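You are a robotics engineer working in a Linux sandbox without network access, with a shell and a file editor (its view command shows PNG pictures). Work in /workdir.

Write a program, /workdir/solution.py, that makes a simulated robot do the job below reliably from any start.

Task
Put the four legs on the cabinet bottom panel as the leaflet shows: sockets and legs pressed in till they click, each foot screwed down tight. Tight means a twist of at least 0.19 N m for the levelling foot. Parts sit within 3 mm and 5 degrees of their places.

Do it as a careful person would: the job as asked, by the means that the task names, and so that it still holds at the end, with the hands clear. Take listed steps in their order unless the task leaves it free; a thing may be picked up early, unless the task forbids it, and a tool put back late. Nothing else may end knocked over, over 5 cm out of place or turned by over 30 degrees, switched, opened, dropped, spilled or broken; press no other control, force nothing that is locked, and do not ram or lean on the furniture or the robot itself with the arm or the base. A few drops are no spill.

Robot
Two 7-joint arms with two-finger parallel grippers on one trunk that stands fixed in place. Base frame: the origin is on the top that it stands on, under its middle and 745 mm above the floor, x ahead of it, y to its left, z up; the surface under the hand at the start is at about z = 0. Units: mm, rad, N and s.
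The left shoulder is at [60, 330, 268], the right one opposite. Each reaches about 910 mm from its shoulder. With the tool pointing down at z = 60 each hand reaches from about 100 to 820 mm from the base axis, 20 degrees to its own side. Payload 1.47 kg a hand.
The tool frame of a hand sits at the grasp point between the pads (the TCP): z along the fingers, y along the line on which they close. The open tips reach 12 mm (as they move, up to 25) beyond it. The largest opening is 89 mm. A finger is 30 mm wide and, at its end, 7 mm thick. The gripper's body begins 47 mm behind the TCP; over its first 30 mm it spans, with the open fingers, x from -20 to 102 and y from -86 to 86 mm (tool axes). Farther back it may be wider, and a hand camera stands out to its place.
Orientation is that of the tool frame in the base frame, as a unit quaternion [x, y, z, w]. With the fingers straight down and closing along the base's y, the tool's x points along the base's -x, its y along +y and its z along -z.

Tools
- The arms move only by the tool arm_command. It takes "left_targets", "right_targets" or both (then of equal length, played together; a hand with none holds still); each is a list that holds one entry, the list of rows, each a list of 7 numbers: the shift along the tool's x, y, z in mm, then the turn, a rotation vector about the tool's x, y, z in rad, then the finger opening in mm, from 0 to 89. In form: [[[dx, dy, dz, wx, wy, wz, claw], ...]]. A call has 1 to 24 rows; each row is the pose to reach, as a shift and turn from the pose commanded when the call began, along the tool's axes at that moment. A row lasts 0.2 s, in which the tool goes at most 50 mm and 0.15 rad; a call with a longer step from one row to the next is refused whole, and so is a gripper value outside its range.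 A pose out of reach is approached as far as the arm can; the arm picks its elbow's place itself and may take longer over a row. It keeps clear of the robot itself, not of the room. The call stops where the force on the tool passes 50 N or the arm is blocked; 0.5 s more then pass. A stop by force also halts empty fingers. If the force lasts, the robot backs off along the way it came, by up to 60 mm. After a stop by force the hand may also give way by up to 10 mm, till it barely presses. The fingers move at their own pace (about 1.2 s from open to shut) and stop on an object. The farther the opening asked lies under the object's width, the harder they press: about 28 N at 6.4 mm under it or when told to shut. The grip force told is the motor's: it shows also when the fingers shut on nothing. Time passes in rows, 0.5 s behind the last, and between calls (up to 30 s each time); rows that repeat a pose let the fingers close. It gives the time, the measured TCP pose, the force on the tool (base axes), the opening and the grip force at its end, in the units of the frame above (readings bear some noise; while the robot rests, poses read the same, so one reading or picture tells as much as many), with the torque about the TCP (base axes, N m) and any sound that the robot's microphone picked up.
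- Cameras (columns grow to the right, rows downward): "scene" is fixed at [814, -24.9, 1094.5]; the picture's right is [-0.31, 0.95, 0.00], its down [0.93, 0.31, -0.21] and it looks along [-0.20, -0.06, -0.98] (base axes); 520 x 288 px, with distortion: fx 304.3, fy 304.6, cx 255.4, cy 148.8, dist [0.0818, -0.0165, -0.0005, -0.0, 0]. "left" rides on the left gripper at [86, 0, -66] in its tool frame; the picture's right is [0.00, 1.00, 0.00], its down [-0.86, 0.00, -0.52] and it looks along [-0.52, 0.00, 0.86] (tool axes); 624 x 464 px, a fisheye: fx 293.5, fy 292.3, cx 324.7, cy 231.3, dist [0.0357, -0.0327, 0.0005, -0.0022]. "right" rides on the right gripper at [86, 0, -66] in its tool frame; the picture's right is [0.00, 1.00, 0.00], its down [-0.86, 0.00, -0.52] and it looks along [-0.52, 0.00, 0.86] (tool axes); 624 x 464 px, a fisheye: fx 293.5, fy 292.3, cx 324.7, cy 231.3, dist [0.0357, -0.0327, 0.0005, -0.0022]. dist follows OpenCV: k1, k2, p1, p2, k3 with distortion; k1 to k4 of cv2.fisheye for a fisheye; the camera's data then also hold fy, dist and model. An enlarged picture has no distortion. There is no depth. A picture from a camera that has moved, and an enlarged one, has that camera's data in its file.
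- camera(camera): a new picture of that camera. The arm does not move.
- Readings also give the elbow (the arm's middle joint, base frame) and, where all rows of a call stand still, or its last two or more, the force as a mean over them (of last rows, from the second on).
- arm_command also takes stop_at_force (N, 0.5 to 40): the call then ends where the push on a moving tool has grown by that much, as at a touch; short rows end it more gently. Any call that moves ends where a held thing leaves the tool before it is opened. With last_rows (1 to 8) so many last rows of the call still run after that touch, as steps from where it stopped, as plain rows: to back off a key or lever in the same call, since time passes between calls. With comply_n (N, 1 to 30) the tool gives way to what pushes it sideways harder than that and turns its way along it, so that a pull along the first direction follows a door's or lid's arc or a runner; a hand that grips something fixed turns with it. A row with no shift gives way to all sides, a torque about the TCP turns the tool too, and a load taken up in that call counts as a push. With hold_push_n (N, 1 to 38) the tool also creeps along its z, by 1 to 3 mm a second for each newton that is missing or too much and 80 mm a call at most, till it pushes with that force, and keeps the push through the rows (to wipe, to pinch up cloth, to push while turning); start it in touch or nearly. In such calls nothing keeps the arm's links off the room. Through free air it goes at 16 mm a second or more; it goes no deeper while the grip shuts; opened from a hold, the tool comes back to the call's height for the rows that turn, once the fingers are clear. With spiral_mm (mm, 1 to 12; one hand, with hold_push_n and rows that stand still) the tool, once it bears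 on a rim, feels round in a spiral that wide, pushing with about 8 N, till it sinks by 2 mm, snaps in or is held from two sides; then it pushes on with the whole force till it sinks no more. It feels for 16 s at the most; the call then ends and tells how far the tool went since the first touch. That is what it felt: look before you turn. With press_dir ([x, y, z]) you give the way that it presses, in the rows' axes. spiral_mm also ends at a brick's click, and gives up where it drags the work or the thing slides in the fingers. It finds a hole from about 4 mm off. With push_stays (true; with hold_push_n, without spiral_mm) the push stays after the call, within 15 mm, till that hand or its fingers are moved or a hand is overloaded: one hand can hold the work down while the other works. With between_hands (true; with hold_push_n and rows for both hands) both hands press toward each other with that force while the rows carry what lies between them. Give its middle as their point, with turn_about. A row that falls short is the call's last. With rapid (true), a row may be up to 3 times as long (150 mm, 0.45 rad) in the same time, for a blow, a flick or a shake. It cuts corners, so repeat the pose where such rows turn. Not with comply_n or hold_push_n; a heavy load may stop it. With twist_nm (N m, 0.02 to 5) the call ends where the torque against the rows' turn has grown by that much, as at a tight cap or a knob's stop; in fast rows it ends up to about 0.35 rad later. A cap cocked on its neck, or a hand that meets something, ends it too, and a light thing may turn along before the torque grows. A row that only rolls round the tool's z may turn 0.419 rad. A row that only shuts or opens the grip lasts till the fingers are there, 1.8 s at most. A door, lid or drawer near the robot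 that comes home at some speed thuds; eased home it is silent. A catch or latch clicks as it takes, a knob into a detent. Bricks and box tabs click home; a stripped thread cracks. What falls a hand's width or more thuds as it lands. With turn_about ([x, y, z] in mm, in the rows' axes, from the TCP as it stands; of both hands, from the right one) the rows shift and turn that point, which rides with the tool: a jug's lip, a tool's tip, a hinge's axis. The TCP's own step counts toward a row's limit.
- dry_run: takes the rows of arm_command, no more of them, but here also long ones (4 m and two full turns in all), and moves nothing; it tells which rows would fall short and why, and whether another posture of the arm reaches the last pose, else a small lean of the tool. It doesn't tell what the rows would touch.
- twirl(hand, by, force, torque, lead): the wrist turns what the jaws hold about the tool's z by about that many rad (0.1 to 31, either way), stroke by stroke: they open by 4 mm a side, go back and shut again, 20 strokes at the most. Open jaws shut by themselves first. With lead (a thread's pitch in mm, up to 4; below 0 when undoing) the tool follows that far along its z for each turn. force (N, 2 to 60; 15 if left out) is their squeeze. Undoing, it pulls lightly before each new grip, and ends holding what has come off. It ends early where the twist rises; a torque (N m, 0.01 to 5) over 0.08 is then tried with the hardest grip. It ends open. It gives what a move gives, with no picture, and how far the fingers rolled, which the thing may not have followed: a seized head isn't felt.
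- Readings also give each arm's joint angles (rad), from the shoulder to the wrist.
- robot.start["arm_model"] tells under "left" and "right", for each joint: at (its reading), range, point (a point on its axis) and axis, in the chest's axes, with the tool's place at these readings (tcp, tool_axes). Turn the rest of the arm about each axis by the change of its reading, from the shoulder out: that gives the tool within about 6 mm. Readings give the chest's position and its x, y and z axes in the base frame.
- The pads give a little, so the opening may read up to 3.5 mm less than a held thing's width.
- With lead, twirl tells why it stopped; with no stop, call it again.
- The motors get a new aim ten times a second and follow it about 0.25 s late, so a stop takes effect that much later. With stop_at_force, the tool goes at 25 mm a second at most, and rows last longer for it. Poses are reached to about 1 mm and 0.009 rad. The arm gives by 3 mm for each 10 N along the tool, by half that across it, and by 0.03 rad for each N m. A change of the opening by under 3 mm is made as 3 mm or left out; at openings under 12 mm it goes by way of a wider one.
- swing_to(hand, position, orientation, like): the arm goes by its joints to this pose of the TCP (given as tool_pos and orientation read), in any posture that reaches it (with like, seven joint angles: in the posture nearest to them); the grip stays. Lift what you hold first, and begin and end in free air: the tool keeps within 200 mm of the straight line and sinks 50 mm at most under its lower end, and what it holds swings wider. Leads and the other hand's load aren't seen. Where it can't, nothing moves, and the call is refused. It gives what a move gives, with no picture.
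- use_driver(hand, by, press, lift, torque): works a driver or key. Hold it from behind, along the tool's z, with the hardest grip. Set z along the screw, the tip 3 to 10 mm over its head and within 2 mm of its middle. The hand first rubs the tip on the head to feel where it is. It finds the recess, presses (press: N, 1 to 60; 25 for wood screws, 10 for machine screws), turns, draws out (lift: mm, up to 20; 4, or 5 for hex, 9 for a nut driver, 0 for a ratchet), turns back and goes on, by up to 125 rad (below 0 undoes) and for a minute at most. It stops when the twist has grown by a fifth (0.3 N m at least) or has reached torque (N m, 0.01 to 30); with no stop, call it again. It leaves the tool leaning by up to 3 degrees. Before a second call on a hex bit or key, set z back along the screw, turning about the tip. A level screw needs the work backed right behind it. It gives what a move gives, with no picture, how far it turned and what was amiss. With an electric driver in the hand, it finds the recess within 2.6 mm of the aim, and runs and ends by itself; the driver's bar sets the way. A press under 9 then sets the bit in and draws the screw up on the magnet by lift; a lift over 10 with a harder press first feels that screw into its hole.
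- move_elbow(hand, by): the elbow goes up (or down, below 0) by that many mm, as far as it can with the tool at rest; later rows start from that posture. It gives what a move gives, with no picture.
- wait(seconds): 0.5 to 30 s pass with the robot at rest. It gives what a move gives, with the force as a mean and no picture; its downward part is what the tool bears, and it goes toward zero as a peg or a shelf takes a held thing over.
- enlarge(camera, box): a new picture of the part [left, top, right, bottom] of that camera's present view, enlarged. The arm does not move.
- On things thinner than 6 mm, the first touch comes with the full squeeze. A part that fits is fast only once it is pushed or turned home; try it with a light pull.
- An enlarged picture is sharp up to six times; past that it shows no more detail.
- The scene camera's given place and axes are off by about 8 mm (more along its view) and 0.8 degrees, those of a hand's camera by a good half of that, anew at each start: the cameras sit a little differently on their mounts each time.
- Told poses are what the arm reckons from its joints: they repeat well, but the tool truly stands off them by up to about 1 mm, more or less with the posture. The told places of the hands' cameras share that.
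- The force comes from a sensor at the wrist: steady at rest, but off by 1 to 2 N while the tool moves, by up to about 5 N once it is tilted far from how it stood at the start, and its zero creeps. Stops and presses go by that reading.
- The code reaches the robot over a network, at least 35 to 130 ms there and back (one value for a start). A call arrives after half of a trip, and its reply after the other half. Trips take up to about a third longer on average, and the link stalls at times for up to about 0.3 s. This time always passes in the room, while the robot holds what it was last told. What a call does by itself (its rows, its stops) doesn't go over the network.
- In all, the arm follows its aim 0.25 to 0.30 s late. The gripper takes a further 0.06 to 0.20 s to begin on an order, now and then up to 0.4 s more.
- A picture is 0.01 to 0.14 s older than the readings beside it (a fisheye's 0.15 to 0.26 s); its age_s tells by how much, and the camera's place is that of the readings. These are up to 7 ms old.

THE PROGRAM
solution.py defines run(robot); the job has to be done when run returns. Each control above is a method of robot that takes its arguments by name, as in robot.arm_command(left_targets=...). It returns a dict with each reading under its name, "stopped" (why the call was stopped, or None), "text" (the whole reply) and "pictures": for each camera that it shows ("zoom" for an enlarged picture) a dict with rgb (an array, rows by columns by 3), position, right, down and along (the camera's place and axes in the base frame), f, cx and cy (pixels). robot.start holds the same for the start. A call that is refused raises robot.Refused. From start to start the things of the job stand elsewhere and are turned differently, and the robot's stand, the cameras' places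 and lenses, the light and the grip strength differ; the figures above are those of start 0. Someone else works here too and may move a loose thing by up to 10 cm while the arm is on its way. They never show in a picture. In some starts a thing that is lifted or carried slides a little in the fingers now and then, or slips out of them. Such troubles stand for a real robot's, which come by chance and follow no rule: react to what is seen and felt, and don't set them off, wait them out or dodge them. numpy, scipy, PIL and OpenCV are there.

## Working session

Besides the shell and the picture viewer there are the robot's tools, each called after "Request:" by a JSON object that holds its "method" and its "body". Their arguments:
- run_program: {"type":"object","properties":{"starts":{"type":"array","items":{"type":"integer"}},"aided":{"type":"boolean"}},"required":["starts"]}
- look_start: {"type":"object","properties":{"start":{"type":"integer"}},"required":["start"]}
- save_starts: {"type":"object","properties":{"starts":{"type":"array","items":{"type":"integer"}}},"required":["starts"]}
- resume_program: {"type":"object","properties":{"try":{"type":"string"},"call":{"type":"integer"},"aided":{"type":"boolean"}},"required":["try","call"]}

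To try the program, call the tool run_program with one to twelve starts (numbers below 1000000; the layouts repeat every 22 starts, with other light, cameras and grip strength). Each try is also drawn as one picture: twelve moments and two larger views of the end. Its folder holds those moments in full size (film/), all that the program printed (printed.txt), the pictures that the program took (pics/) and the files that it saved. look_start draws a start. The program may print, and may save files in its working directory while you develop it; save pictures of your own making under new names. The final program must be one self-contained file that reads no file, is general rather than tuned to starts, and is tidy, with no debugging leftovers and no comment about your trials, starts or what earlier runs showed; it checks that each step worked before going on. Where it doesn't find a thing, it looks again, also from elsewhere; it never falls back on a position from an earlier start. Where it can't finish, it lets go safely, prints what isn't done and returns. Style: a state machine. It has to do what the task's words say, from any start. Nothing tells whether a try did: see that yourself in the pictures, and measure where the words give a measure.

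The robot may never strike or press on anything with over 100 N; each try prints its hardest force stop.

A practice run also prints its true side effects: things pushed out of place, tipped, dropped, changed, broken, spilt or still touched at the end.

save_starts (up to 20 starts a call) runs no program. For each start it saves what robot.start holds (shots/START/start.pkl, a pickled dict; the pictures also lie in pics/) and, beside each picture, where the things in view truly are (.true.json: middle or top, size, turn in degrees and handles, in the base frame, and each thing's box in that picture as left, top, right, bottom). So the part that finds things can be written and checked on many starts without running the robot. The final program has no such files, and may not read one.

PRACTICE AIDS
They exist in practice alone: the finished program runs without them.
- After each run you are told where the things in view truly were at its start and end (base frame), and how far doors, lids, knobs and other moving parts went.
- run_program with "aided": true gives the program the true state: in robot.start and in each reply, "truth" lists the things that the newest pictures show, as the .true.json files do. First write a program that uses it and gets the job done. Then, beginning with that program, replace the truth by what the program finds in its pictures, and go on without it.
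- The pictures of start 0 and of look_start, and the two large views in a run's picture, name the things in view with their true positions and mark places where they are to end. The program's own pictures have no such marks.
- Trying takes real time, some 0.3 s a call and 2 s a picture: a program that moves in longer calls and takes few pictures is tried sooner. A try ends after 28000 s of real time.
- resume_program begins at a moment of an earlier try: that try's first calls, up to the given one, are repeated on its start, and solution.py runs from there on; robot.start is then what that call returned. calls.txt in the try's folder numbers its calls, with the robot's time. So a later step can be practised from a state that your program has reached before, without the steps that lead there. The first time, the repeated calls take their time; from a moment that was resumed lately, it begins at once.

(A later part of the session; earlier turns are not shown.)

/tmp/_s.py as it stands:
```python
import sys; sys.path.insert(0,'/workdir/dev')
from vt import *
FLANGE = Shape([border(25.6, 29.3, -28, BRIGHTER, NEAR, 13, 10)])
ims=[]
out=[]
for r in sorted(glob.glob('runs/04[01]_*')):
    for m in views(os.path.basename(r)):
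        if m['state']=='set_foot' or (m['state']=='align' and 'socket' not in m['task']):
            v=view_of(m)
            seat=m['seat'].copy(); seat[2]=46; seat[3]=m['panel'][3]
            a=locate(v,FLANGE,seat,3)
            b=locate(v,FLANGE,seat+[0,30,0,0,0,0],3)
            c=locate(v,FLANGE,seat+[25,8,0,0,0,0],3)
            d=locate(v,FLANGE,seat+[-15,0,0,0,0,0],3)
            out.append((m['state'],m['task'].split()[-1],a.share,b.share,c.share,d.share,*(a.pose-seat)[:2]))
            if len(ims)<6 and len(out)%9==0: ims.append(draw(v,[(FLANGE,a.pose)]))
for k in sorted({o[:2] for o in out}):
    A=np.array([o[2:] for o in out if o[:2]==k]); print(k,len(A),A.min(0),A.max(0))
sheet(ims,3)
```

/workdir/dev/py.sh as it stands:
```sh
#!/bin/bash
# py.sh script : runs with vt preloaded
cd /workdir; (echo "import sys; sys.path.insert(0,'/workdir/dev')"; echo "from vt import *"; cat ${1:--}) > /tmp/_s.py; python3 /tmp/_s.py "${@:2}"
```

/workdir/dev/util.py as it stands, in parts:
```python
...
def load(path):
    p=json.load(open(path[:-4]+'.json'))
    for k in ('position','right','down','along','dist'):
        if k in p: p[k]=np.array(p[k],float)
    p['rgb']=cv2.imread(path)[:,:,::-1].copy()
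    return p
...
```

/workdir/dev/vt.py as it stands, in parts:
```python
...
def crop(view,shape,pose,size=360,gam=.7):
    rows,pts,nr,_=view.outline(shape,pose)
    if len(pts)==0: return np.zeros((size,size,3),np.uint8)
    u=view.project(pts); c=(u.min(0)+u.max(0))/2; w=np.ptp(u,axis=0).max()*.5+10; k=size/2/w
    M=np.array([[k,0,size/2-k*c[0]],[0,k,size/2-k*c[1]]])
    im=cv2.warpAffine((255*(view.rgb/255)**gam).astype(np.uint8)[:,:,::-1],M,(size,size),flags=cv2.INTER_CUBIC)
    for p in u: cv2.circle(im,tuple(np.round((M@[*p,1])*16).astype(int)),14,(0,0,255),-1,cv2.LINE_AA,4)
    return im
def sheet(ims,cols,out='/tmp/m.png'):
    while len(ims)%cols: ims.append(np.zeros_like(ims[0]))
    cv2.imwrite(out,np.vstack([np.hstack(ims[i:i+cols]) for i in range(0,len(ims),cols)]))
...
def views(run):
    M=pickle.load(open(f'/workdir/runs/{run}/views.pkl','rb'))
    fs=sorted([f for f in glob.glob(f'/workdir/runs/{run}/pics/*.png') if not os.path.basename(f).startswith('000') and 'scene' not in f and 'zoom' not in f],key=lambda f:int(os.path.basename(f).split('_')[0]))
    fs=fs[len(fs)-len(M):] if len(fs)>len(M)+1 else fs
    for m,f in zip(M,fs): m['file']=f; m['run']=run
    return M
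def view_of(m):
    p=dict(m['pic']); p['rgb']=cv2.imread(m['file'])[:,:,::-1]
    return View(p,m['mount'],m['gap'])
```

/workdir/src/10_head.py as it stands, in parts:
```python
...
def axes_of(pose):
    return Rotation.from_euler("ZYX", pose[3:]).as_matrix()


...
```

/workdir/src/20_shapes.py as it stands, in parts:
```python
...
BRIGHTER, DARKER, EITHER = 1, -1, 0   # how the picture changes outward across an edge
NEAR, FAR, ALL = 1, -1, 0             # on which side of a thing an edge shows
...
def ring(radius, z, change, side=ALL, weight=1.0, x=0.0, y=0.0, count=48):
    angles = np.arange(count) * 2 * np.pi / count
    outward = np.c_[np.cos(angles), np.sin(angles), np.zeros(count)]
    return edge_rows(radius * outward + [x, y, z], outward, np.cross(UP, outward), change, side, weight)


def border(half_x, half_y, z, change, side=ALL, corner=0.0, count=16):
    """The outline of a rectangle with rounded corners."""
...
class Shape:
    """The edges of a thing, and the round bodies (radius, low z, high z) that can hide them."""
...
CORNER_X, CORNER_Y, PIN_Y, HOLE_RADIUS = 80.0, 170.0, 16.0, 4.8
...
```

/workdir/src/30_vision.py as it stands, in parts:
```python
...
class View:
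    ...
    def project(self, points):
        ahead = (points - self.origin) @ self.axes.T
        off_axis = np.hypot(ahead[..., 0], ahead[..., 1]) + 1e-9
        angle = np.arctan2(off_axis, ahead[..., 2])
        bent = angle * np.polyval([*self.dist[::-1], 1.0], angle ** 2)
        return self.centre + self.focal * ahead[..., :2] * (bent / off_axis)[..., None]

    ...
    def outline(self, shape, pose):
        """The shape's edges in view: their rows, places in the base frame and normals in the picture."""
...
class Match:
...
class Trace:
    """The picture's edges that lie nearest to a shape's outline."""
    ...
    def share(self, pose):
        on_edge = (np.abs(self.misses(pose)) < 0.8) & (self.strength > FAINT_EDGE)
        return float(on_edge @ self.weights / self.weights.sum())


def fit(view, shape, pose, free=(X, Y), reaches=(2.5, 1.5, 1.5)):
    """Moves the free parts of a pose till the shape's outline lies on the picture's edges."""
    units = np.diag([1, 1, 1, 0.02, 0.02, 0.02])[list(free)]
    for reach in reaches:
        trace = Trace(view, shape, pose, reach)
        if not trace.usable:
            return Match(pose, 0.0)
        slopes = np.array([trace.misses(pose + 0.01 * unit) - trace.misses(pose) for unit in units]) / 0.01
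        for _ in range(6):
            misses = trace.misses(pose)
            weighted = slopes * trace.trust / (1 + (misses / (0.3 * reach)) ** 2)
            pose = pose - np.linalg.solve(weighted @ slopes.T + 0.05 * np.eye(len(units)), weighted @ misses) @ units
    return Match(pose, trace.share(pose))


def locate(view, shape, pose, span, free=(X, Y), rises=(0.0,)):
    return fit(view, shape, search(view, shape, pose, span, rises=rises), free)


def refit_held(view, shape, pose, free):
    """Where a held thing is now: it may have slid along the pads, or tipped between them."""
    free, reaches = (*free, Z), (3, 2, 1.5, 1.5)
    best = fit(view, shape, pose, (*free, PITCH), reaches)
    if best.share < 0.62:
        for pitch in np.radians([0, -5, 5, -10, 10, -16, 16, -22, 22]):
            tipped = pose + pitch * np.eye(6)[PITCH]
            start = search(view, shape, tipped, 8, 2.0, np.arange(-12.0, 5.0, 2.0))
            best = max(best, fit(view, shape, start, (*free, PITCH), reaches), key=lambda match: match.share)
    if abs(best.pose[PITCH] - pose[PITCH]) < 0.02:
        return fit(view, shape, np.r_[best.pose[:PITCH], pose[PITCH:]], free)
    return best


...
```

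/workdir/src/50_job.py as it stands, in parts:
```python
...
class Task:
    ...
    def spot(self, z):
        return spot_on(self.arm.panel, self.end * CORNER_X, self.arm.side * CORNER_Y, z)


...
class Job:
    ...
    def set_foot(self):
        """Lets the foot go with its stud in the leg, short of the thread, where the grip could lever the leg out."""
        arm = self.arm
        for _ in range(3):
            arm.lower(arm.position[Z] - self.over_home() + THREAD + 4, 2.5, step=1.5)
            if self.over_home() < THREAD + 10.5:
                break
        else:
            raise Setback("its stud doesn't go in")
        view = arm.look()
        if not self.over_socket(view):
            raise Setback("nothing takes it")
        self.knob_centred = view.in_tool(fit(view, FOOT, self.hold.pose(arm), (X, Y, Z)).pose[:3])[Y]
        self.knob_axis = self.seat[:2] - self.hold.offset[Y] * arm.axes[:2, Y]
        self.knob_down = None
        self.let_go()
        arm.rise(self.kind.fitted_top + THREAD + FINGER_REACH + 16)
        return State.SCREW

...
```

Request:
{"method": "run_program", "body": {"starts": [56,57,58,59], "aided": true}}

```text
start 56: the program ran to its end; ended at 292 s after 228 calls; force stops 0; side effects: lg foot on the floor; picture: runs/051_start56/film.png
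truly, at the start (base frame, mm): leg socket middle [580.0, -471.0, 31.0], turned 90.0 degrees; cabinet leg middle [390.0, -471.0, 59.0], turned 90.0 degrees; levelling foot middle [485.0, -471.0, 27.0], turned 90.0 degrees; leg socket middle [580.0, -379.0, 31.0], turned 90.0 degrees; cabinet leg middle [390.0, -379.0, 59.0], turned 90.0 degrees; levelling foot middle [485.0, -379.0, 27.0], turned 90.0 degrees; leg socket middle [578.0, 233.0, 31.0], turned 86.0 degrees; cabinet leg middle [389.0, 246.0, 59.0], turned 86.0 degrees; levelling foot middle [483.0, 240.0, 27.0], turned 86.0 degrees; leg socket middle [585.0, 325.0, 31.0], turned 86.0 degrees; cabinet leg middle [395.0, 338.0, 59.0], turned 86.0 degrees; levelling foot middle [490.0, 332.0, 27.0], turned 86.0 degrees; cabinet base leaflet middle [233.0, -185.0, 133.0], turned 91.0 degrees; leg holder middle [487.0, 286.0, 11.0], turned 86.0 degrees; cabinet bottom panel middle [485.0, -75.0, 9.0], turned 90.0 degrees; leg holder middle [485.0, -425.0, 11.0], turned 90.0 degrees
truly, at the end (base frame, mm): leg socket middle [531.0, -393.0, 44.0], turned 83.0 degrees; cabinet leg middle [378.0, -554.0, 29.0], turned -134.0 degrees; levelling foot middle [567.0, -1650.0, -724.0], turned -38.0 degrees; leg socket middle [565.0, -264.0, 38.0], turned 91.0 degrees; cabinet leg middle [488.0, -339.0, 59.0], turned 94.0 degrees; levelling foot middle [484.0, -380.0, 28.0], turned 91.0 degrees; leg socket middle [563.0, 160.0, 27.0], turned 71.0 degrees; cabinet leg middle [409.0, 182.0, 19.0], turned 83.0 degrees; levelling foot middle [484.0, 247.0, 34.0], turned 92.0 degrees; leg socket middle [405.0, 127.0, 36.0], turned 75.0 degrees; cabinet leg middle [384.0, 275.0, 39.0], turned 13.0 degrees; levelling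 foot middle [402.0, 166.0, 52.0], turned 81.0 degrees; leg holder middle [485.0, -425.0, 11.0], turned 90.0 degrees; leg holder middle [487.0, 286.0, 11.0], turned 86.0 degrees; cabinet base leaflet middle [233.0, -185.0, 133.0], turned 91.0 degrees
heard thud grip the far left socket # 63
the far left socket 2 4 [('leg socket', [563.0, 160.0, 27.0], 72.0, 37), ('leg socket', [585.0, 325.0, 31.0], 86.0, 0)]
heard thud grip the near left socket # 76
the near left socket 6 8 [('leg socket', [563.0, 160.0, 27.0], 72.0, 37), ('leg socket', [414.0, 138.0, 37.0], 76.0, 26)]
heard thud grip the far right socket # 91
the far right socket 3 4 [('leg socket', [580.0, -471.0, 31.0], 90.0, 0), ('leg socket', [565.0, -264.0, 38.0], 91.0, 0)]
the near right socket 2 8 [('leg socket', [531.0, -393.0, 44.0], 84.0, 37), ('leg socket', [565.0, -264.0, 38.0], 91.0, 0)]
heard thud grip the far left leg # 118
the far left leg 2 6 [('cabinet leg', [409.0, 179.0, 20.0], 82.0, 92), ('cabinet leg', [395.0, 338.0, 59.0], 86.0, 0)]
heard thud grip the near left leg # 131
the near left leg 3 7 [('cabinet leg', [409.0, 179.0, 19.0], 82.0, 92), ('cabinet leg', [384.0, 275.0, 39.0], 13.0, 90)]
heard thud grip the far right leg # 145
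the far right leg 3 6 [('cabinet leg', [390.0, -471.0, 59.0], 90.0, 0), ('cabinet leg', [488.0, -339.0, 59.0], 94.0, 42)]
heard thud grip the near right leg # 158
the near right leg 0 6 [('cabinet leg', [378.0, -554.0, 29.0], -134.0, 103), ('cabinet leg', [488.0, -339.0, 59.0], 94.0, 42)]
the far left foot 0 5 [('levelling foot', [484.0, 247.0, 34.0], 92.0, 39), ('levelling foot', [490.0, 332.0, 27.0], 86.0, 0)]
heard thud grip the near left foot # 185
the near left foot 4 7 [('levelling foot', [484.0, 247.0, 34.0], 92.0, 39), ('levelling foot', [402.0, 166.0, 52.0], 81.0, 55)]
heard thud, thud, thud grip the far right foot # 203
the far right foot 0 6 [('levelling foot', [567.0, -1650.0, -724.0], -38.0, 180), ('levelling foot', [484.0, -380.0, 28.0], 91.0, 3)]

start 57: the program ran to its end; ended at 303 s after 228 calls; force stops 0; side effects: none; picture: runs/051_start57/film.png
truly, at the start (base frame, mm): leg socket middle [569.0, -398.0, 31.0], turned 84.0 degrees; cabinet leg middle [380.0, -378.0, 59.0], turned 84.0 degrees; levelling foot middle [475.0, -388.0, 27.0], turned 84.0 degrees; leg socket middle [579.0, -306.0, 31.0], turned 84.0 degrees; cabinet leg middle [390.0, -287.0, 59.0], turned 84.0 degrees; levelling foot middle [484.0, -297.0, 27.0], turned 84.0 degrees; leg socket middle [579.0, 332.0, 31.0], turned 86.0 degrees; cabinet leg middle [390.0, 345.0, 59.0], turned 86.0 degrees; levelling foot middle [484.0, 338.0, 27.0], turned 86.0 degrees; leg socket middle [585.0, 423.0, 31.0], turned 86.0 degrees; cabinet leg middle [396.0, 436.0, 59.0], turned 86.0 degrees; levelling foot middle [491.0, 430.0, 27.0], turned 86.0 degrees; cabinet bottom panel middle [485.0, 25.0, 9.0], turned 90.0 degrees; cabinet base leaflet middle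 [196.0, -67.0, 133.0], turned 92.0 degrees; leg holder middle [480.0, -342.0, 11.0], turned 84.0 degrees; leg holder middle [487.0, 384.0, 11.0], turned 86.0 degrees
truly, at the end (base frame, mm): leg socket middle [449.0, -92.0, 37.0], turned 100.0 degrees; cabinet leg middle [401.0, -192.0, 71.0], turned 84.0 degrees; levelling foot middle [471.0, -374.0, 41.0], turned 55.0 degrees; leg socket middle [576.0, -251.0, 27.0], turned 89.0 degrees; cabinet leg middle [510.0, -110.0, 38.0], turned 4.0 degrees; levelling foot middle [548.0, -533.0, 21.0], turned 151.0 degrees; leg socket middle [583.0, 257.0, 34.0], turned 99.0 degrees; cabinet leg middle [148.0, 324.0, 19.0], turned -168.0 degrees; levelling foot middle [483.0, 278.0, 21.0], turned 149.0 degrees; leg socket middle [435.0, 265.0, 27.0], turned 79.0 degrees; cabinet leg middle [214.0, 310.0, 19.0], turned -21.0 degrees; levelling foot middle [479.0, 550.0, 21.0], turned -86.0 degrees; leg holder middle [480.0, -342.0, 11.0], turned 84.0 degrees; leg holder middle [487.0, 384.0, 11.0], turned 86.0 degrees; cabinet base leaflet middle [196.0, -67.0, 133.0], turned 92.0 degrees
heard thud grip the far left socket # 62
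the far left socket 1 4 [('leg socket', [572.0, 269.0, 35.0], 88.0, 9), ('leg socket', [585.0, 423.0, 31.0], 86.0, 0)]
the near left socket 4 8 [('leg socket', [572.0, 269.0, 35.0], 88.0, 9), ('leg socket', [438.0, 264.0, 27.0], 84.0, 36)]
heard thud grip the far right socket # 90
the far right socket 1 5 [('leg socket', [569.0, -398.0, 31.0], 84.0, 0), ('leg socket', [576.0, -251.0, 27.0], 89.0, 44)]
the near right socket 4 8 [('leg socket', [449.0, -92.0, 37.0], 100.0, 26), ('leg socket', [576.0, -251.0, 27.0], 89.0, 44)]
heard thud grip the far left leg # 117
the far left leg 0 6 [('cabinet leg', [148.0, 324.0, 19.0], -168.0, 92), ('cabinet leg', [396.0, 436.0, 59.0], 86.0, 0)]
the near left leg 5 7 [('cabinet leg', [148.0, 324.0, 19.0], -168.0, 92), ('cabinet leg', [214.0, 310.0, 19.0], -21.0, 92)]
heard thud grip the far right leg # 144
the far right leg 4 6 [('cabinet leg', [380.0, -378.0, 59.0], 84.0, 0), ('cabinet leg', [510.0, -110.0, 38.0], 4.0, 92)]
heard thud grip the near right leg # 157
the near right leg 4 6 [('cabinet leg', [401.0, -192.0, 71.0], 84.0, 0), ('cabinet leg', [510.0, -110.0, 38.0], 4.0, 92)]
heard thud grip the far left foot # 171
the far left foot 1 5 [('levelling foot', [483.0, 278.0, 21.0], 149.0, 1), ('levelling foot', [491.0, 430.0, 27.0], 86.0, 0)]
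heard thud grip the near left foot # 184
the near left foot 0 7 [('levelling foot', [483.0, 278.0, 21.0], 149.0, 1), ('levelling foot', [479.0, 550.0, 21.0], -86.0, 180)]
heard thud grip the far right foot # 198
the far right foot 0 5 [('levelling foot', [475.0, -388.0, 27.0], 89.0, 0), ('levelling foot', [548.0, -533.0, 21.0], 151.0, 180)]
heard thud grip the near right foot # 211
the near right foot 0 7 [('levelling foot', [471.0, -374.0, 41.0], 55.0, 66), ('levelling foot', [548.0, -533.0, 21.0], 151.0, 180)]

start 58: the program ran to its end; ended at 281 s after 231 calls; force stops 0; side effects: lg leg on the floor; picture: runs/051_start58/film.png
truly, at the start (base frame, mm): leg socket middle [580.0, -521.0, 31.0], turned 90.0 degrees; cabinet leg middle [390.0, -521.0, 59.0], turned 90.0 degrees; levelling foot middle [485.0, -521.0, 27.0], turned 90.0 degrees; leg socket middle [580.0, -429.0, 31.0], turned 90.0 degrees; cabinet leg middle [390.0, -429.0, 59.0], turned 90.0 degrees; levelling foot middle [485.0, -429.0, 27.0], turned 90.0 degrees; leg socket middle [574.0, 187.0, 31.0], turned 89.0 degrees; cabinet leg middle [384.0, 191.0, 59.0], turned 89.0 degrees; levelling foot middle [479.0, 189.0, 27.0], turned 89.0 degrees; leg socket middle [576.0, 279.0, 31.0], turned 89.0 degrees; cabinet leg middle [386.0, 283.0, 59.0], turned 89.0 degrees; levelling foot middle [481.0, 281.0, 27.0], turned 89.0 degrees; cabinet base leaflet middle [179.0, -33.0, 133.0], turned 87.0 degrees; cabinet bottom panel middle [485.0, -125.0, 9.0], turned 90.0 degrees; leg holder middle [480.0, 235.0, 11.0], turned 89.0 degrees; leg holder middle [485.0, -475.0, 11.0], turned 90.0 degrees
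truly, at the end (base frame, mm): leg socket middle [527.0, -367.0, 34.0], turned -108.0 degrees; cabinet leg middle [453.0, -335.0, 36.0], turned 152.0 degrees; levelling foot middle [461.0, -446.0, 43.0], turned 89.0 degrees; leg socket middle [584.0, -311.0, 37.0], turned 75.0 degrees; cabinet leg middle [397.0, -245.0, 37.0], turned -108.0 degrees; levelling foot middle [509.0, -263.0, 39.0], turned 138.0 degrees; leg socket middle [572.0, 108.0, 27.0], turned 108.0 degrees; cabinet leg middle [708.0, -388.0, -725.0], turned -149.0 degrees; levelling foot middle [519.0, -30.0, 39.0], turned -147.0 degrees; leg socket middle [404.0, 44.0, 37.0], turned 64.0 degrees; cabinet leg middle [299.0, -92.0, 20.0], turned -150.0 degrees; levelling foot middle [470.0, 25.0, 38.0], turned 85.0 degrees; leg holder middle [485.0, -475.0, 11.0], turned 90.0 degrees; leg holder middle [480.0, 235.0, 11.0], turned 89.0 degrees
truly, parts that move: vice handle turns from 0 (shut) to 4900 (open) degrees: 0 at the start, 0 to 0 on the way, 0 at the end
heard thud grip the far left socket # 62
the far left socket 1 4 [('leg socket', [571.0, 109.0, 27.0], 103.0, 40), ('leg socket', [576.0, 279.0, 31.0], 89.0, 0)]
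heard thud grip the near left socket # 75
the near left socket 7 8 [('leg socket', [571.0, 109.0, 27.0], 103.0, 40), ('leg socket', [411.0, 51.0, 38.0], 89.0, 0)]
the far right socket 2 4 [('leg socket', [580.0, -521.0, 31.0], 90.0, 0), ('leg socket', [557.0, -340.0, 37.0], 102.0, 26)]
the near right socket 3 8 [('leg socket', [518.0, -368.0, 34.0], -138.0, 154), ('leg socket', [565.0, -331.0, 37.0], 94.0, 25)]
heard thud grip the far left leg # 119
heard thud stray the far left leg # 120
the far left leg 5 6 [('cabinet leg', [386.0, 283.0, 59.0], 89.0, 0)]
the near left leg 5 6 [('cabinet leg', [299.0, -92.0, 20.0], -150.0, 92)]
heard thud grip the far right leg # 146
the far right leg 2 6 [('cabinet leg', [390.0, -521.0, 59.0], 90.0, 0), ('cabinet leg', [388.0, -293.0, 37.0], -100.0, 93), ('cabinet leg', [708.0, -388.0, -725.0], -149.0, 92)]
heard thud grip the near right leg # 159
the near right leg 2 6 [('cabinet leg', [462.0, -338.0, 35.0], 149.0, 90), ('cabinet leg', [397.0, -245.0, 37.0], -108.0, 93), ('cabinet leg', [708.0, -388.0, -725.0], -149.0, 92)]
heard thud grip the far left foot # 173
the far left foot 4 5 [('levelling foot', [519.0, -30.0, 39.0], -147.0, 180), ('levelling foot', [481.0, 281.0, 27.0], 89.0, 0)]
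heard thud grip the near left foot # 187
the near left foot 6 7 [('levelling foot', [519.0, -30.0, 39.0], -147.0, 180), ('levelling foot', [470.0, 25.0, 38.0], 85.0, 59)]
heard thud grip the far right foot # 201
the far right foot 2 4 [('levelling foot', [485.0, -521.0, 27.0], 90.0, 0), ('levelling foot', [509.0, -263.0, 39.0], 138.0, 180)]
heard thud grip the near right foot # 214
the near right foot 1 6 [('levelling foot', [461.0, -446.0, 43.0], 89.0, 0), ('levelling foot', [509.0, -263.0, 39.0], 138.0, 180)]

start 59: the program ran to its end; ended at 290 s after 233 calls; force stops 0; side effects: lg foot on the floor; picture: runs/051_start59/film.png
truly, at the start (base frame, mm): leg socket middle [586.0, -486.0, 31.0], turned 89.0 degrees; cabinet leg middle [396.0, -484.0, 59.0], turned 89.0 degrees; levelling foot middle [491.0, -485.0, 27.0], turned 89.0 degrees; leg socket middle [586.0, -394.0, 31.0], turned 89.0 degrees; cabinet leg middle [396.0, -392.0, 59.0], turned 89.0 degrees; levelling foot middle [491.0, -393.0, 27.0], turned 89.0 degrees; leg socket middle [580.0, 229.0, 31.0], turned 90.0 degrees; cabinet leg middle [390.0, 229.0, 59.0], turned 90.0 degrees; levelling foot middle [485.0, 229.0, 27.0], turned 90.0 degrees; leg socket middle [580.0, 321.0, 31.0], turned 90.0 degrees; cabinet leg middle [390.0, 321.0, 59.0], turned 90.0 degrees; levelling foot middle [485.0, 321.0, 27.0], turned 90.0 degrees; cabinet bottom panel middle [485.0, -75.0, 9.0], turned 90.0 degrees; leg holder middle [485.0, 275.0, 11.0], turned 90.0 degrees; cabinet base leaflet middle [191.0, -63.0, 133.0], turned 89.0 degrees; leg holder middle [491.0, -439.0, 11.0], turned 89.0 degrees
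truly, at the end (base frame, mm): leg socket middle [471.0, -324.0, 27.0], turned -92.0 degrees; cabinet leg middle [305.0, -192.0, 19.0], turned 176.0 degrees; levelling foot middle [424.0, -325.0, 23.0], turned 30.0 degrees; leg socket middle [574.0, -280.0, 37.0], turned 118.0 degrees; cabinet leg middle [551.0, -326.0, 19.0], turned 94.0 degrees; levelling foot middle [570.0, -1201.0, -725.0], turned -62.0 degrees; leg socket middle [583.0, 233.0, 38.0], turned 105.0 degrees; cabinet leg middle [557.0, 101.0, 71.0], turned 90.0 degrees; levelling foot middle [533.0, 171.0, 21.0], turned 101.0 degrees; leg socket middle [440.0, 92.0, 37.0], turned 94.0 degrees; cabinet leg middle [359.0, 169.0, 29.0], turned -93.0 degrees; levelling foot middle [316.0, -15.0, 21.0], turned -108.0 degrees; leg holder middle [485.0, 275.0, 11.0], turned 90.0 degrees; leg holder middle [491.0, -439.0, 11.0], turned 90.0 degrees
truly, parts that move: vice handle turns from 0 (shut) to 4900 (open) degrees: 0 at the start, 0 to 0 on the way, 0 at the end
heard thud grip the far left socket # 62
the far left socket 0 4 [('leg socket', [583.0, 233.0, 38.0], 105.0, 15), ('leg socket', [580.0, 321.0, 31.0], 90.0, 0)]
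heard thud grip the near left socket # 75
the near left socket 7 8 [('leg socket', [583.0, 233.0, 38.0], 105.0, 15), ('leg socket', [408.0, 93.0, 37.0], 98.0, 26)]
heard thud grip the far right socket # 90
the far right socket 2 4 [('leg socket', [586.0, -486.0, 31.0], 89.0, 0), ('leg socket', [558.0, -282.0, 37.0], 90.0, 26)]
heard thud grip the near right socket # 104
the near right socket 4 8 [('leg socket', [466.0, -317.0, 34.0], -62.0, 149), ('leg socket', [558.0, -282.0, 37.0], 90.0, 26)]
heard thud grip the far left leg # 119
the far left leg 5 6 [('cabinet leg', [557.0, 101.0, 71.0], 90.0, 0), ('cabinet leg', [390.0, 321.0, 59.0], 90.0, 0)]
the near left leg 5 6 [('cabinet leg', [557.0, 101.0, 71.0], 90.0, 0), ('cabinet leg', [359.0, 169.0, 29.0], -93.0, 98)]
the far right leg 2 6 [('cabinet leg', [396.0, -484.0, 59.0], 90.0, 0), ('cabinet leg', [542.0, -331.0, 30.0], 115.0, 105)]
heard thud grip the near right leg # 159
the near right leg 5 6 [('cabinet leg', [407.0, -263.0, 71.0], 89.0, 0), ('cabinet leg', [542.0, -331.0, 30.0], 115.0, 105)]
the far left foot 1 4 [('levelling foot', [533.0, 171.0, 21.0], 101.0, 0), ('levelling foot', [485.0, 321.0, 27.0], 90.0, 0)]
heard thud grip the near left foot # 187
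the near left foot 6 7 [('levelling foot', [533.0, 171.0, 21.0], 101.0, 0), ('levelling foot', [316.0, -15.0, 21.0], -108.0, 180)]
heard thud, thud grip the far right foot # 202
the far right foot 1 5 [('levelling foot', [491.0, -485.0, 27.0], 89.0, 0), ('levelling foot', [598.0, -1216.0, -725.0], 142.0, 59)]
heard thud grip the near right foot # 216
the near right foot 4 7 [('levelling foot', [424.0, -325.0, 23.0], 30.0, 35), ('levelling foot', [570.0, -1201.0, -725.0], -62.0, 59)]
```

```bash
cd /workdir && cat > /tmp/s1.py <<'EOF'
ims=[]
for r in ('051_start56','051_start57','051_start58','051_start59'):
    M=[m for m in views(r) if m['state']=='stray']
    for m in M[-6:][1::3]:
        ims.append(cv2.imread(m['file']))
sheet(ims,3)
EOF
dev/py.sh /tmp/s1.py
```

```text
(no output)
```

View /tmp/m.png

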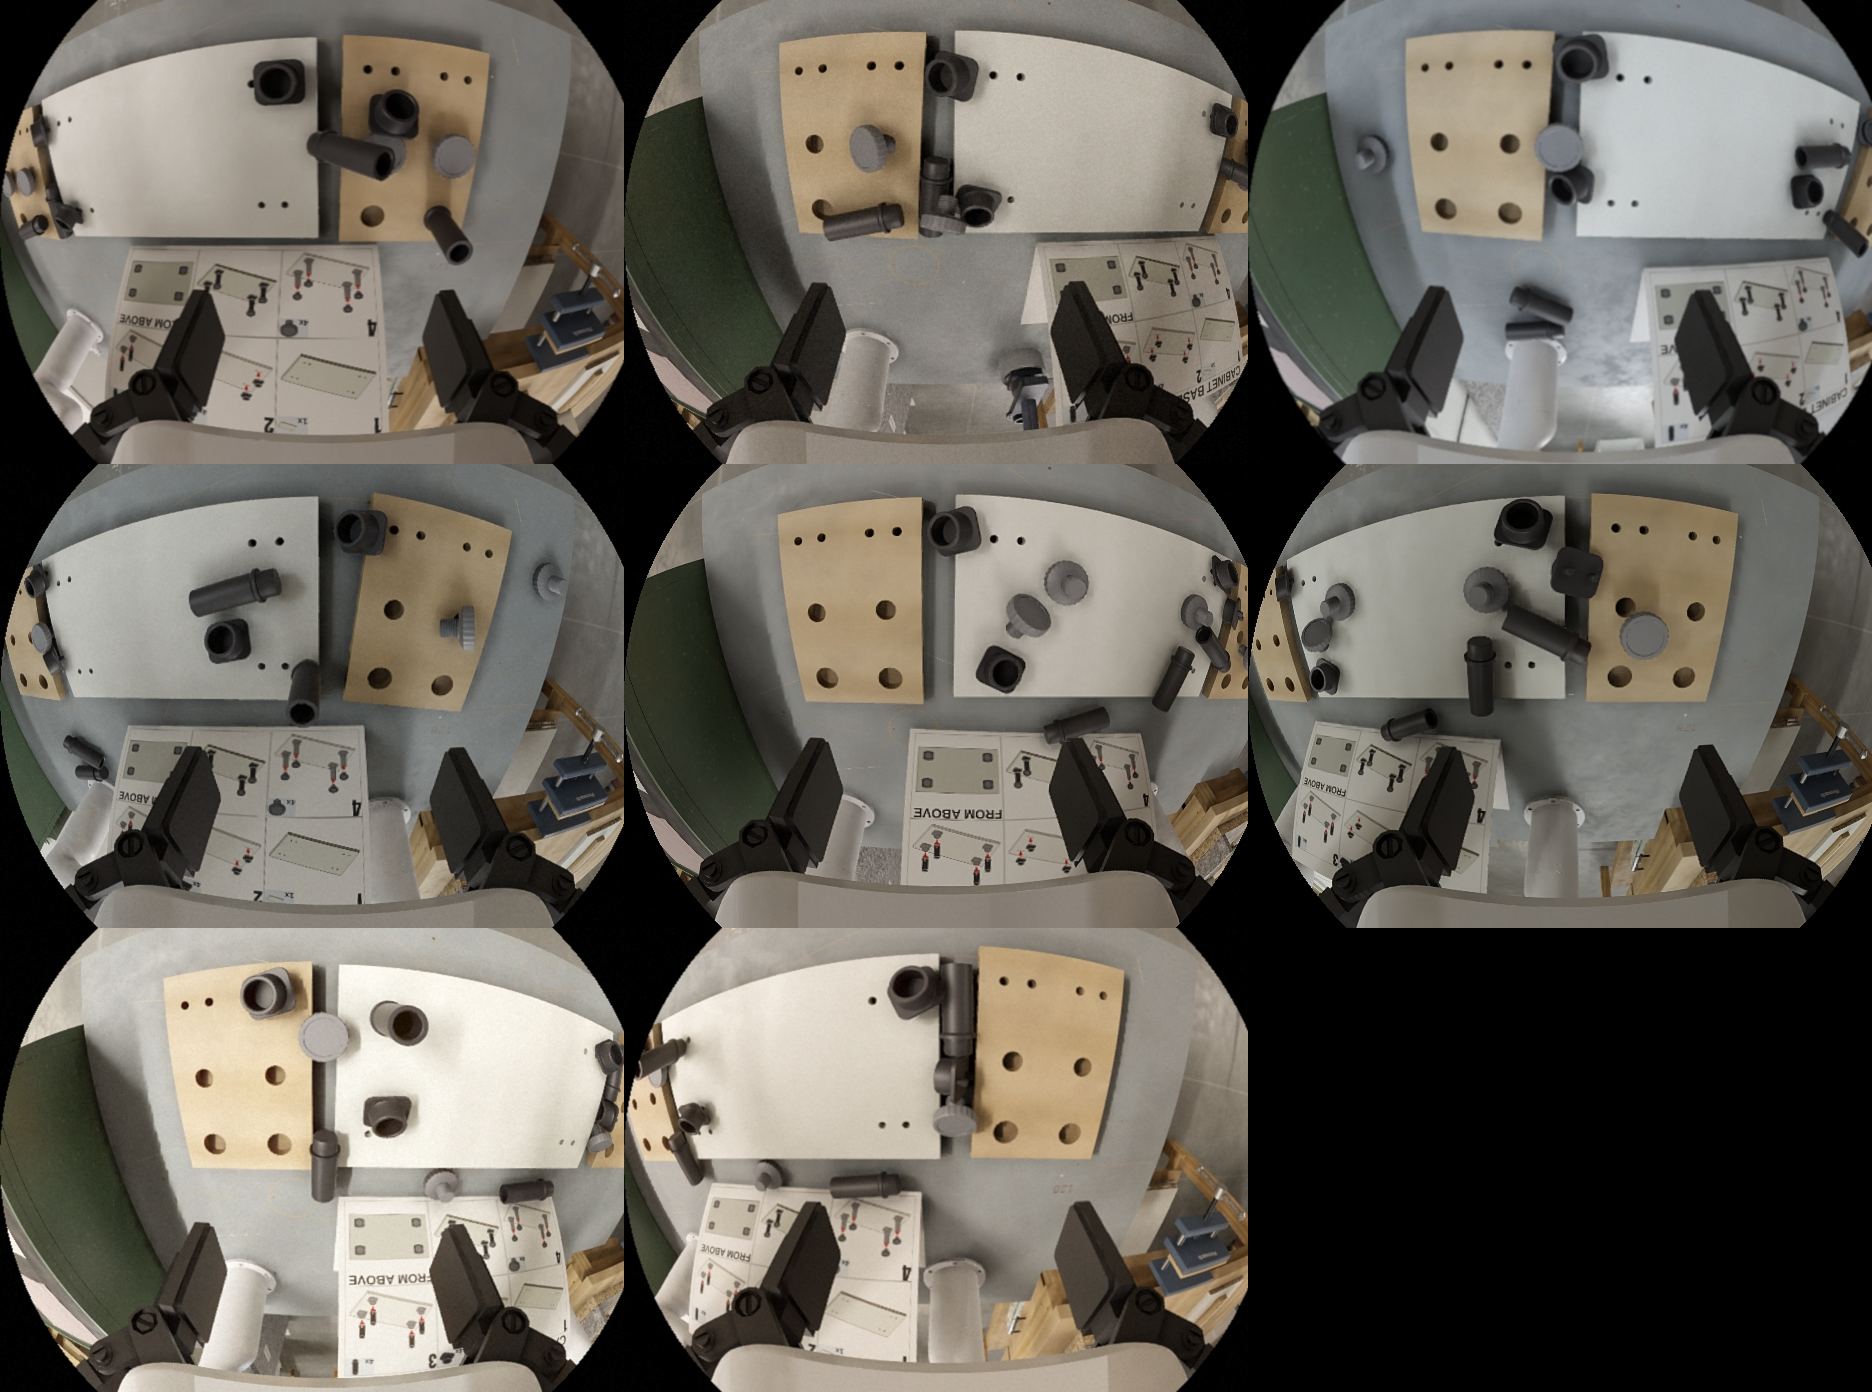

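```bash
cd /workdir && cat > /tmp/s1.py <<'EOF'
ims=[]
for r in ('051_start57','051_start58','051_start59'):
    M=[m for m in views(r) if m['state']=='stray'][-6:]
    for m in M[1::3]:
        v=view_of(m)
        for t in m['truth']:
            if t[3] and t[3]>20 and 'holder' not in t[0] and 'leaflet' not in t[0] and t[1][2]>0 and np.hypot(t[1][0]-500,t[1][1]-m['position'][1])<150:
                c=v.project(np.array(t[1],float)); k=3
                A=np.array([[k,0,160-k*c[0]],[0,k,160-k*c[1]]])
                im=cv2.warpAffine((255*(v.rgb/255)**.7).astype(np.uint8)[:,:,::-1],A,(320,320),flags=cv2.INTER_CUBIC)
                cv2.putText(im,f"{t[0].split()[-1]} {t[2]} {t[3]}",(5,20),0,.6,(0,0,255),2); ims.append(im)
print(len(ims)); sheet(ims[:18],6)
EOF
dev/py.sh /tmp/s1.py; python3 - <<'EOF'
import json,glob
t=json.load(open(sorted(glob.glob('/workdir/shots/0/pics/*scene.true.json'))[0]))
t=t if isinstance(t,list) else t.get('things',t)
seen=set()
for a in t:
    if a['name'] not in seen: print(a); seen.add(a['name'])
import pickle
s=pickle.load(open('/workdir/shots/0/start.pkl','rb'))
print([ (j['range']) for j in s['arm_model']['left']['joints']] if 'joints' in s['arm_model']['left'] else s['arm_model']['left'])
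EOF
```

```text
17
{'name': 'leg socket', 'centre': [590.0, -476.0, 31.0], 'size': [58.0, 52.0, 39.0], 'yaw': 93.0, 'tilt': 0, 'foot_top_z': [11.0, 50.0], 'box': [148, 103, 167, 119]}
{'name': 'cabinet leg', 'centre': [400.0, -486.0, 59.0], 'size': [41.0, 41.0, 105.0], 'yaw': 93.0, 'tilt': 0, 'foot_top_z': [6.0, 111.0], 'box': [163, 48, 180, 70]}
{'name': 'levelling foot', 'centre': [495.0, -481.0, 27.0], 'size': [56.0, 56.0, 42.0], 'yaw': 93.0, 'tilt': 0, 'foot_top_z': [6.0, 49.0], 'box': [157, 78, 173, 94]}
{'name': 'leg holder', 'centre': [485.0, 275.0, 11.0], 'size': [180.0, 270.0, 22.0], 'yaw': 90.0, 'tilt': 0, 'foot_top_z': [0.0, 22.0], 'box': [326, 112, 397, 197]}
{'name': 'cabinet bottom panel', 'centre': [485.0, -75.0, 9.0], 'size': [460.0, 264.0, 18.0], 'yaw': 90.0, 'tilt': 0, 'foot_top_z': [0.0, 18.0], 'box': [199, 70, 339, 176]}
{'name': 'cabinet base leaflet', 'centre': [182.0, -45.0, 133.0], 'size': [420.0, 193.0, 265.0], 'yaw': 93.0, 'tilt': 0, 'foot_top_z': [0.0, 265.0], 'box': [244, -2, 390, 86]}
{'at': [0.46461, -0.0925, 0.04451, 2.07904, 0.00401, 1.15471, -2.63335], 'range': [[-3.05433, 3.05433], [-2.02458, 2.05949], [-3.05433, 3.05433], [-0.05236, 3.15905], [-3.05433, 3.05433], [-1.65806, 3.10669], [-3.05433, 3.05433]], 'point': [[60.0, 330.0, 0.0], [60.0, 330.0, 0.0], [35.8, 342.1, 291.8], [81.5, 316.6, 296.6], [382.5, 148.9, 229.1], [382.5, 148.9, 229.1], [449.0, 112.0, 132.2]], 'axis': [[0.0, 0.0, -1.0], [0.4481, 0.894, 0.0], [0.0825, -0.0414, -0.9957], [0.4874, 0.8732, 0.0041], [-0.7996, 0.4444, 0.404], [0.4859, 0.874, 0.0005], [-0.0004, -0.0003, 1.0]], 'slides': [False, False, False, False, False, False, False], 'tcp': [449.0, 112.1, -17.6], 'tool_axes': [[-1.0, -0.0008, -0.0004], [-0.0008, 1.0, 0.0003], [0.0004, 0.0003, -1.0]]}
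```

View /tmp/m.png

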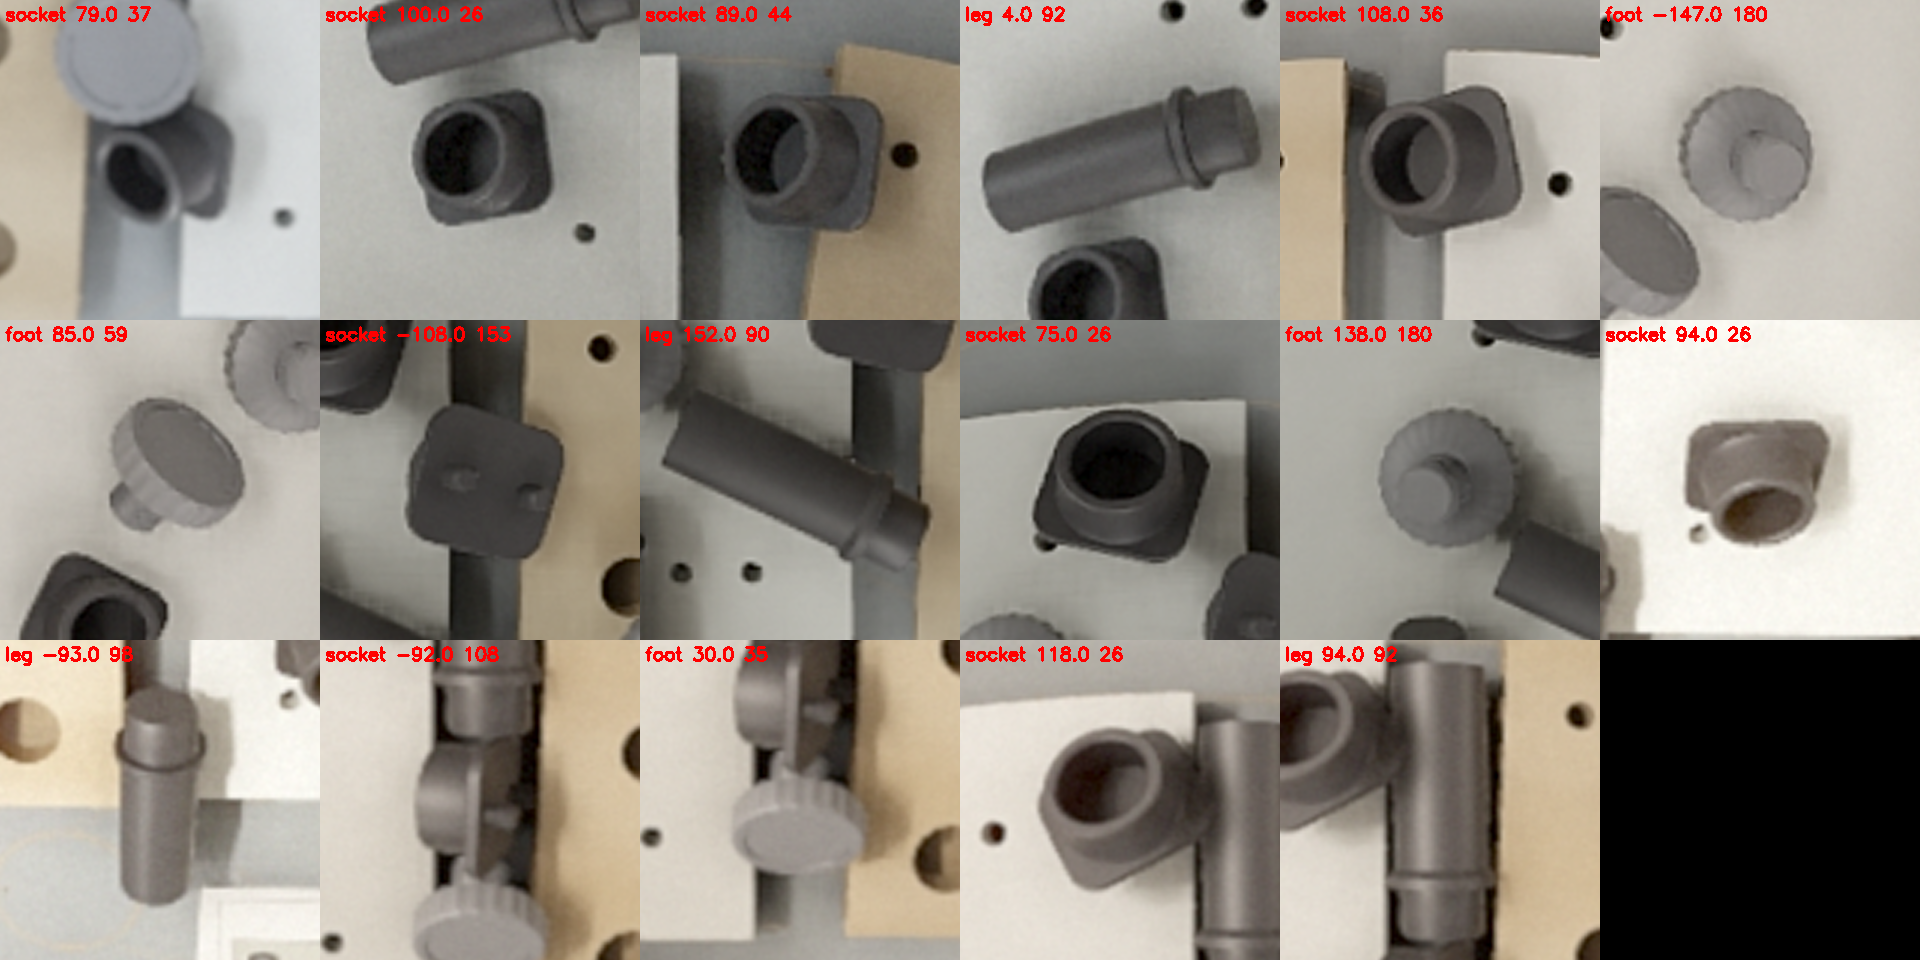

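```bash
cd /workdir && python3 - <<'EOF'
p='src/30_vision.py'; s=open(p).read()
a=s.index('def fit(view, shape'); b=s.index('def locate(')
s=s[:a]+'''def fit(views, shape, pose, free=(X, Y), reaches=(2.5, 1.5, 1.5)):
    """Moves the free parts of a pose till the shape's outline lies on the edges of the pictures."""
    units = np.diag([1, 1, 1, 0.02, 0.02, 0.02])[list(free)]

    def misses_at(guess):
        return np.concatenate([trace.misses(guess) for trace in traces])

    for reach in reaches:
        traces = [trace for trace in (Trace(view, shape, pose, reach) for view in views) if trace.usable]
        if not traces:
            return Match(pose, 0.0)
        trust = np.concatenate([trace.trust for trace in traces])
        slopes = (np.array([misses_at(pose + 0.01 * unit) for unit in units]) - misses_at(pose)) / 0.01
        for _ in range(6):
            misses = misses_at(pose)
            weighted = slopes * trust / (1 + (misses / (0.3 * reach)) ** 2)
            pose = pose - np.linalg.solve(weighted @ slopes.T + 0.05 * np.eye(len(units)), weighted @ misses) @ units
    return Match(pose, sum(trace.share(pose) for trace in traces) / max(len(traces), min(len(views), 2)))


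'''+s[b:]
s=s.replace('fit(view, ','fit([view], ').replace('def refit_held([view], ','def refit_held(view, ')
open(p,'w').write(s)
p='src/50_job.py'; s=open(p).read()
s=s.replace('(fit(view, ','(fit([view], ')
open(p,'w').write(s)
EOF
grep -n "fit(" src/*.py
cat > dev/st.py <<'EOF'
from functools import cached_property
LOOSE = dict(
 socket=Shape([ring(21.3, -0.5, EITHER, count=32), ring(16.8, 0, BRIGHTER, count=32, weight=0.7), border(26, 29, -23, EITHER, ALL, 13, 5),
               border(26, 29, -28, EITHER, ALL, 13, 5)] + [ring(4.5, -38.5, EITHER, y=y, count=8, weight=0.5) for y in (-PIN_Y, PIN_Y)],
              ((21.5, -23, -0.5), (25.5, -28, -23)), EITHER),
 leg=Shape([ring(17.4, 0, EITHER, count=32), ring(12.7, 0, BRIGHTER, count=24), ring(20.25, -82, EITHER, count=32), ring(20.25, -85, EITHER, count=32),
            ring(15.7, -104.5, EITHER, count=32)], ((17.4, -82, 0), (20.25, -85, -82), (16.0, -104.5, -85)), EITHER),
 foot=Shape([ring(27.3, -0.3, EITHER), ring(21.5, 0, EITHER, count=24, weight=0.5), ring(27.6, -13.6, EITHER), ring(11.5, -42, EITHER, count=24)],
            ((27.3, -13.6, -0.3), (11.8, -42, -18)), EITHER))
LEN=dict(socket=39.,leg=105.,foot=42.5)

def edge_maps(view, pad):
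    down, right = np.gradient(view.channels["light"]) / view.channels["glow"]
    maps = []
    for angle in np.arange(12) * np.pi / 12:
        c, s = np.cos(angle), np.sin(angle)
        slope = np.maximum(np.abs(c * right + s * down) - 1.5 * np.abs(c * down - s * right), 0).astype(np.float32)
        maps.append(np.pad(cv2.GaussianBlur(cv2.dilate(slope / (slope + 0.03), np.ones((3, 3))), (0, 0), 1.0), pad))
    return np.array(maps)

def attitudes(round_, step=0.3):
    out = []
    for tilt in np.linspace(0, np.pi, int(np.pi / step) + 1):
        for heading in np.linspace(0, 2 * np.pi, max(1, int(2 * np.pi * np.sin(tilt) / step)), endpoint=False):
            for spin in (0.0,) if round_ else np.arange(3) * np.pi / 6:
                out.append(Rotation.from_euler("ZXZ", [heading, tilt, spin]).as_euler("ZYX"))
    return out

def hunt(views, maps, shape, length, spot, span, angles, keep=8, pad=60):
    steps = np.arange(-span, span + 1, 2.5)
    shifts = np.stack(np.meshgrid(steps, steps, np.arange(0, 25, 6.0)), -1).reshape(-1, 3)
    corners = np.vstack(shape.parts)[:, :3]
    middle = np.array([*spot[:2], 25.0])
    moved = [np.clip(np.round((view.project(middle + shifts) - view.project(middle) + pad) / 2).astype(int), 0, pad) for view in views]
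    windows = [np.lib.stride_tricks.sliding_window_view(m, (2 * pad + 1,) * 2, (1, 2))[..., ::2, ::2] for m in maps]
    found = []
    for attitude in angles:
        axes = Rotation.from_euler("ZYX", attitude).as_matrix()
        pose = np.r_[spot[:2] + axes[:2, Z] * length / 2, -(corners @ axes[Z]).min(), attitude]
        score = np.zeros(len(shifts)); n = 0
        for view, window, at in zip(views, windows, moved):
            rows, points, normals, _ = view.outline(shape, pose)
            if len(rows) < 20: continue
            u, v = np.round(view.project(points)).astype(int).T
            bins = np.round(np.arctan2(normals[:, 1], normals[:, 0]) * 12 / np.pi).astype(int) % 12
            score += np.tensordot(rows[:, 11] / rows[:, 11].sum(), window[bins, v, u], 1)[at[:, 1], at[:, 0]]; n += 1
        found.append((score.max() / max(n, 2), pose + np.r_[shifts[score.argmax()], 0, 0, 0]))
    found.sort(key=lambda f: -f[0])
    return found[:keep]
def centre(pose,length): return pose[:3]-axes_of(pose)[:,Z]*length/2
def tilt(pose): return np.degrees(np.arccos(np.clip(axes_of(pose)[2,2],-1,1)))
EOF
cat > /tmp/s1.py <<'EOF'
exec(open('dev/st.py').read())
rng=np.random.default_rng(0); ims=[]
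for r in ('051_start56','051_start57','051_start58','051_start59'):
    M=[m for m in views(r) if m['state']=='stray'][-6:]
    for side in (M[:3],M[3:]):
        V=[view_of(m) for m in side]; maps=[edge_maps(v,60) for v in V]
        for t in side[1]['truth']:
            k=t[0].split()[-1]
            if k in LOOSE and t[1][2]>0 and abs(t[1][1]-side[1]['position'][1])<235 and t[1][0]>280:
                t0=time.time()
                F=hunt(V,maps,LOOSE[k],LEN[k],np.array(t[1][:2])+rng.uniform(-15,15,2),22,attitudes(k!='socket'))
                t1=time.time()
                ms=[fit(V,LOOSE[k],f[1],range(6),(4,3,2,1.5)) for f in F]
                i=int(np.argmax([m.share for m in ms])); b=ms[i]
                e=centre(b.pose,LEN[k])-t[1]
                ok=np.linalg.norm(e)<4 and abs(tilt(b.pose)-t[3])<6
                print(r[-2:],k,t[1],t[3],'->',e,round(tilt(b.pose)),'score %.2f share %.2f rank %d'%(F[i][0],b.share,i),'%.1f %.1f s'%(t1-t0,time.time()-t1),'' if ok else 'BAD')
                if not ok: ims+= [crop(v,LOOSE[k],b.pose,240) for v in V]
if ims: sheet(ims[:36],6)
EOF
dev/py.sh /tmp/s1.py
```

```text
src/30_vision.py:129:def fit(views, shape, pose, free=(X, Y), reaches=(2.5, 1.5, 1.5)):
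src/30_vision.py:150:    return fit([view], shape, search(view, shape, pose, span, rises=rises), free)
src/30_vision.py:156:    best = fit([view], shape, pose, (*free, PITCH), reaches)
src/30_vision.py:161:            best = max(best, fit([view], shape, start, (*free, PITCH), reaches), key=lambda match: match.share)
src/30_vision.py:163:        return fit([view], shape, np.r_[best.pose[:PITCH], pose[PITCH:]], free)
src/30_vision.py:172:    return fit([view], shape, near, (X, Y, Z, YAW), (6, 4, 2.5, 2))
src/30_vision.py:208:        match = fit([view], BARE_PANEL, fit_board(view, BARE_PANEL, rough).pose, range(6))
src/50_job.py:313:        self.knob_centred = view.in_tool(fit([view], FOOT, self.hold.pose(arm), (X, Y, Z)).pose[:3])[Y]
56 socket [531.0, -393.0, 44.0] 37 -> [ -6.65  -1.35 -17.6 ] 156 score 0.74 share 0.68 rank 6 1.4 0.6 s BADTraceback (most recent call last):
  File "/tmp/_s.py", line 13, in <module>
    F=hunt(V,maps,LOOSE[k],LEN[k],np.array(t[1][:2])+rng.uniform(-15,15,2),22,attitudes(k!='socket'))
  File "<string>", line 46, in hunt
IndexError: index 624 is out of bounds for axis 2 with size 624
```

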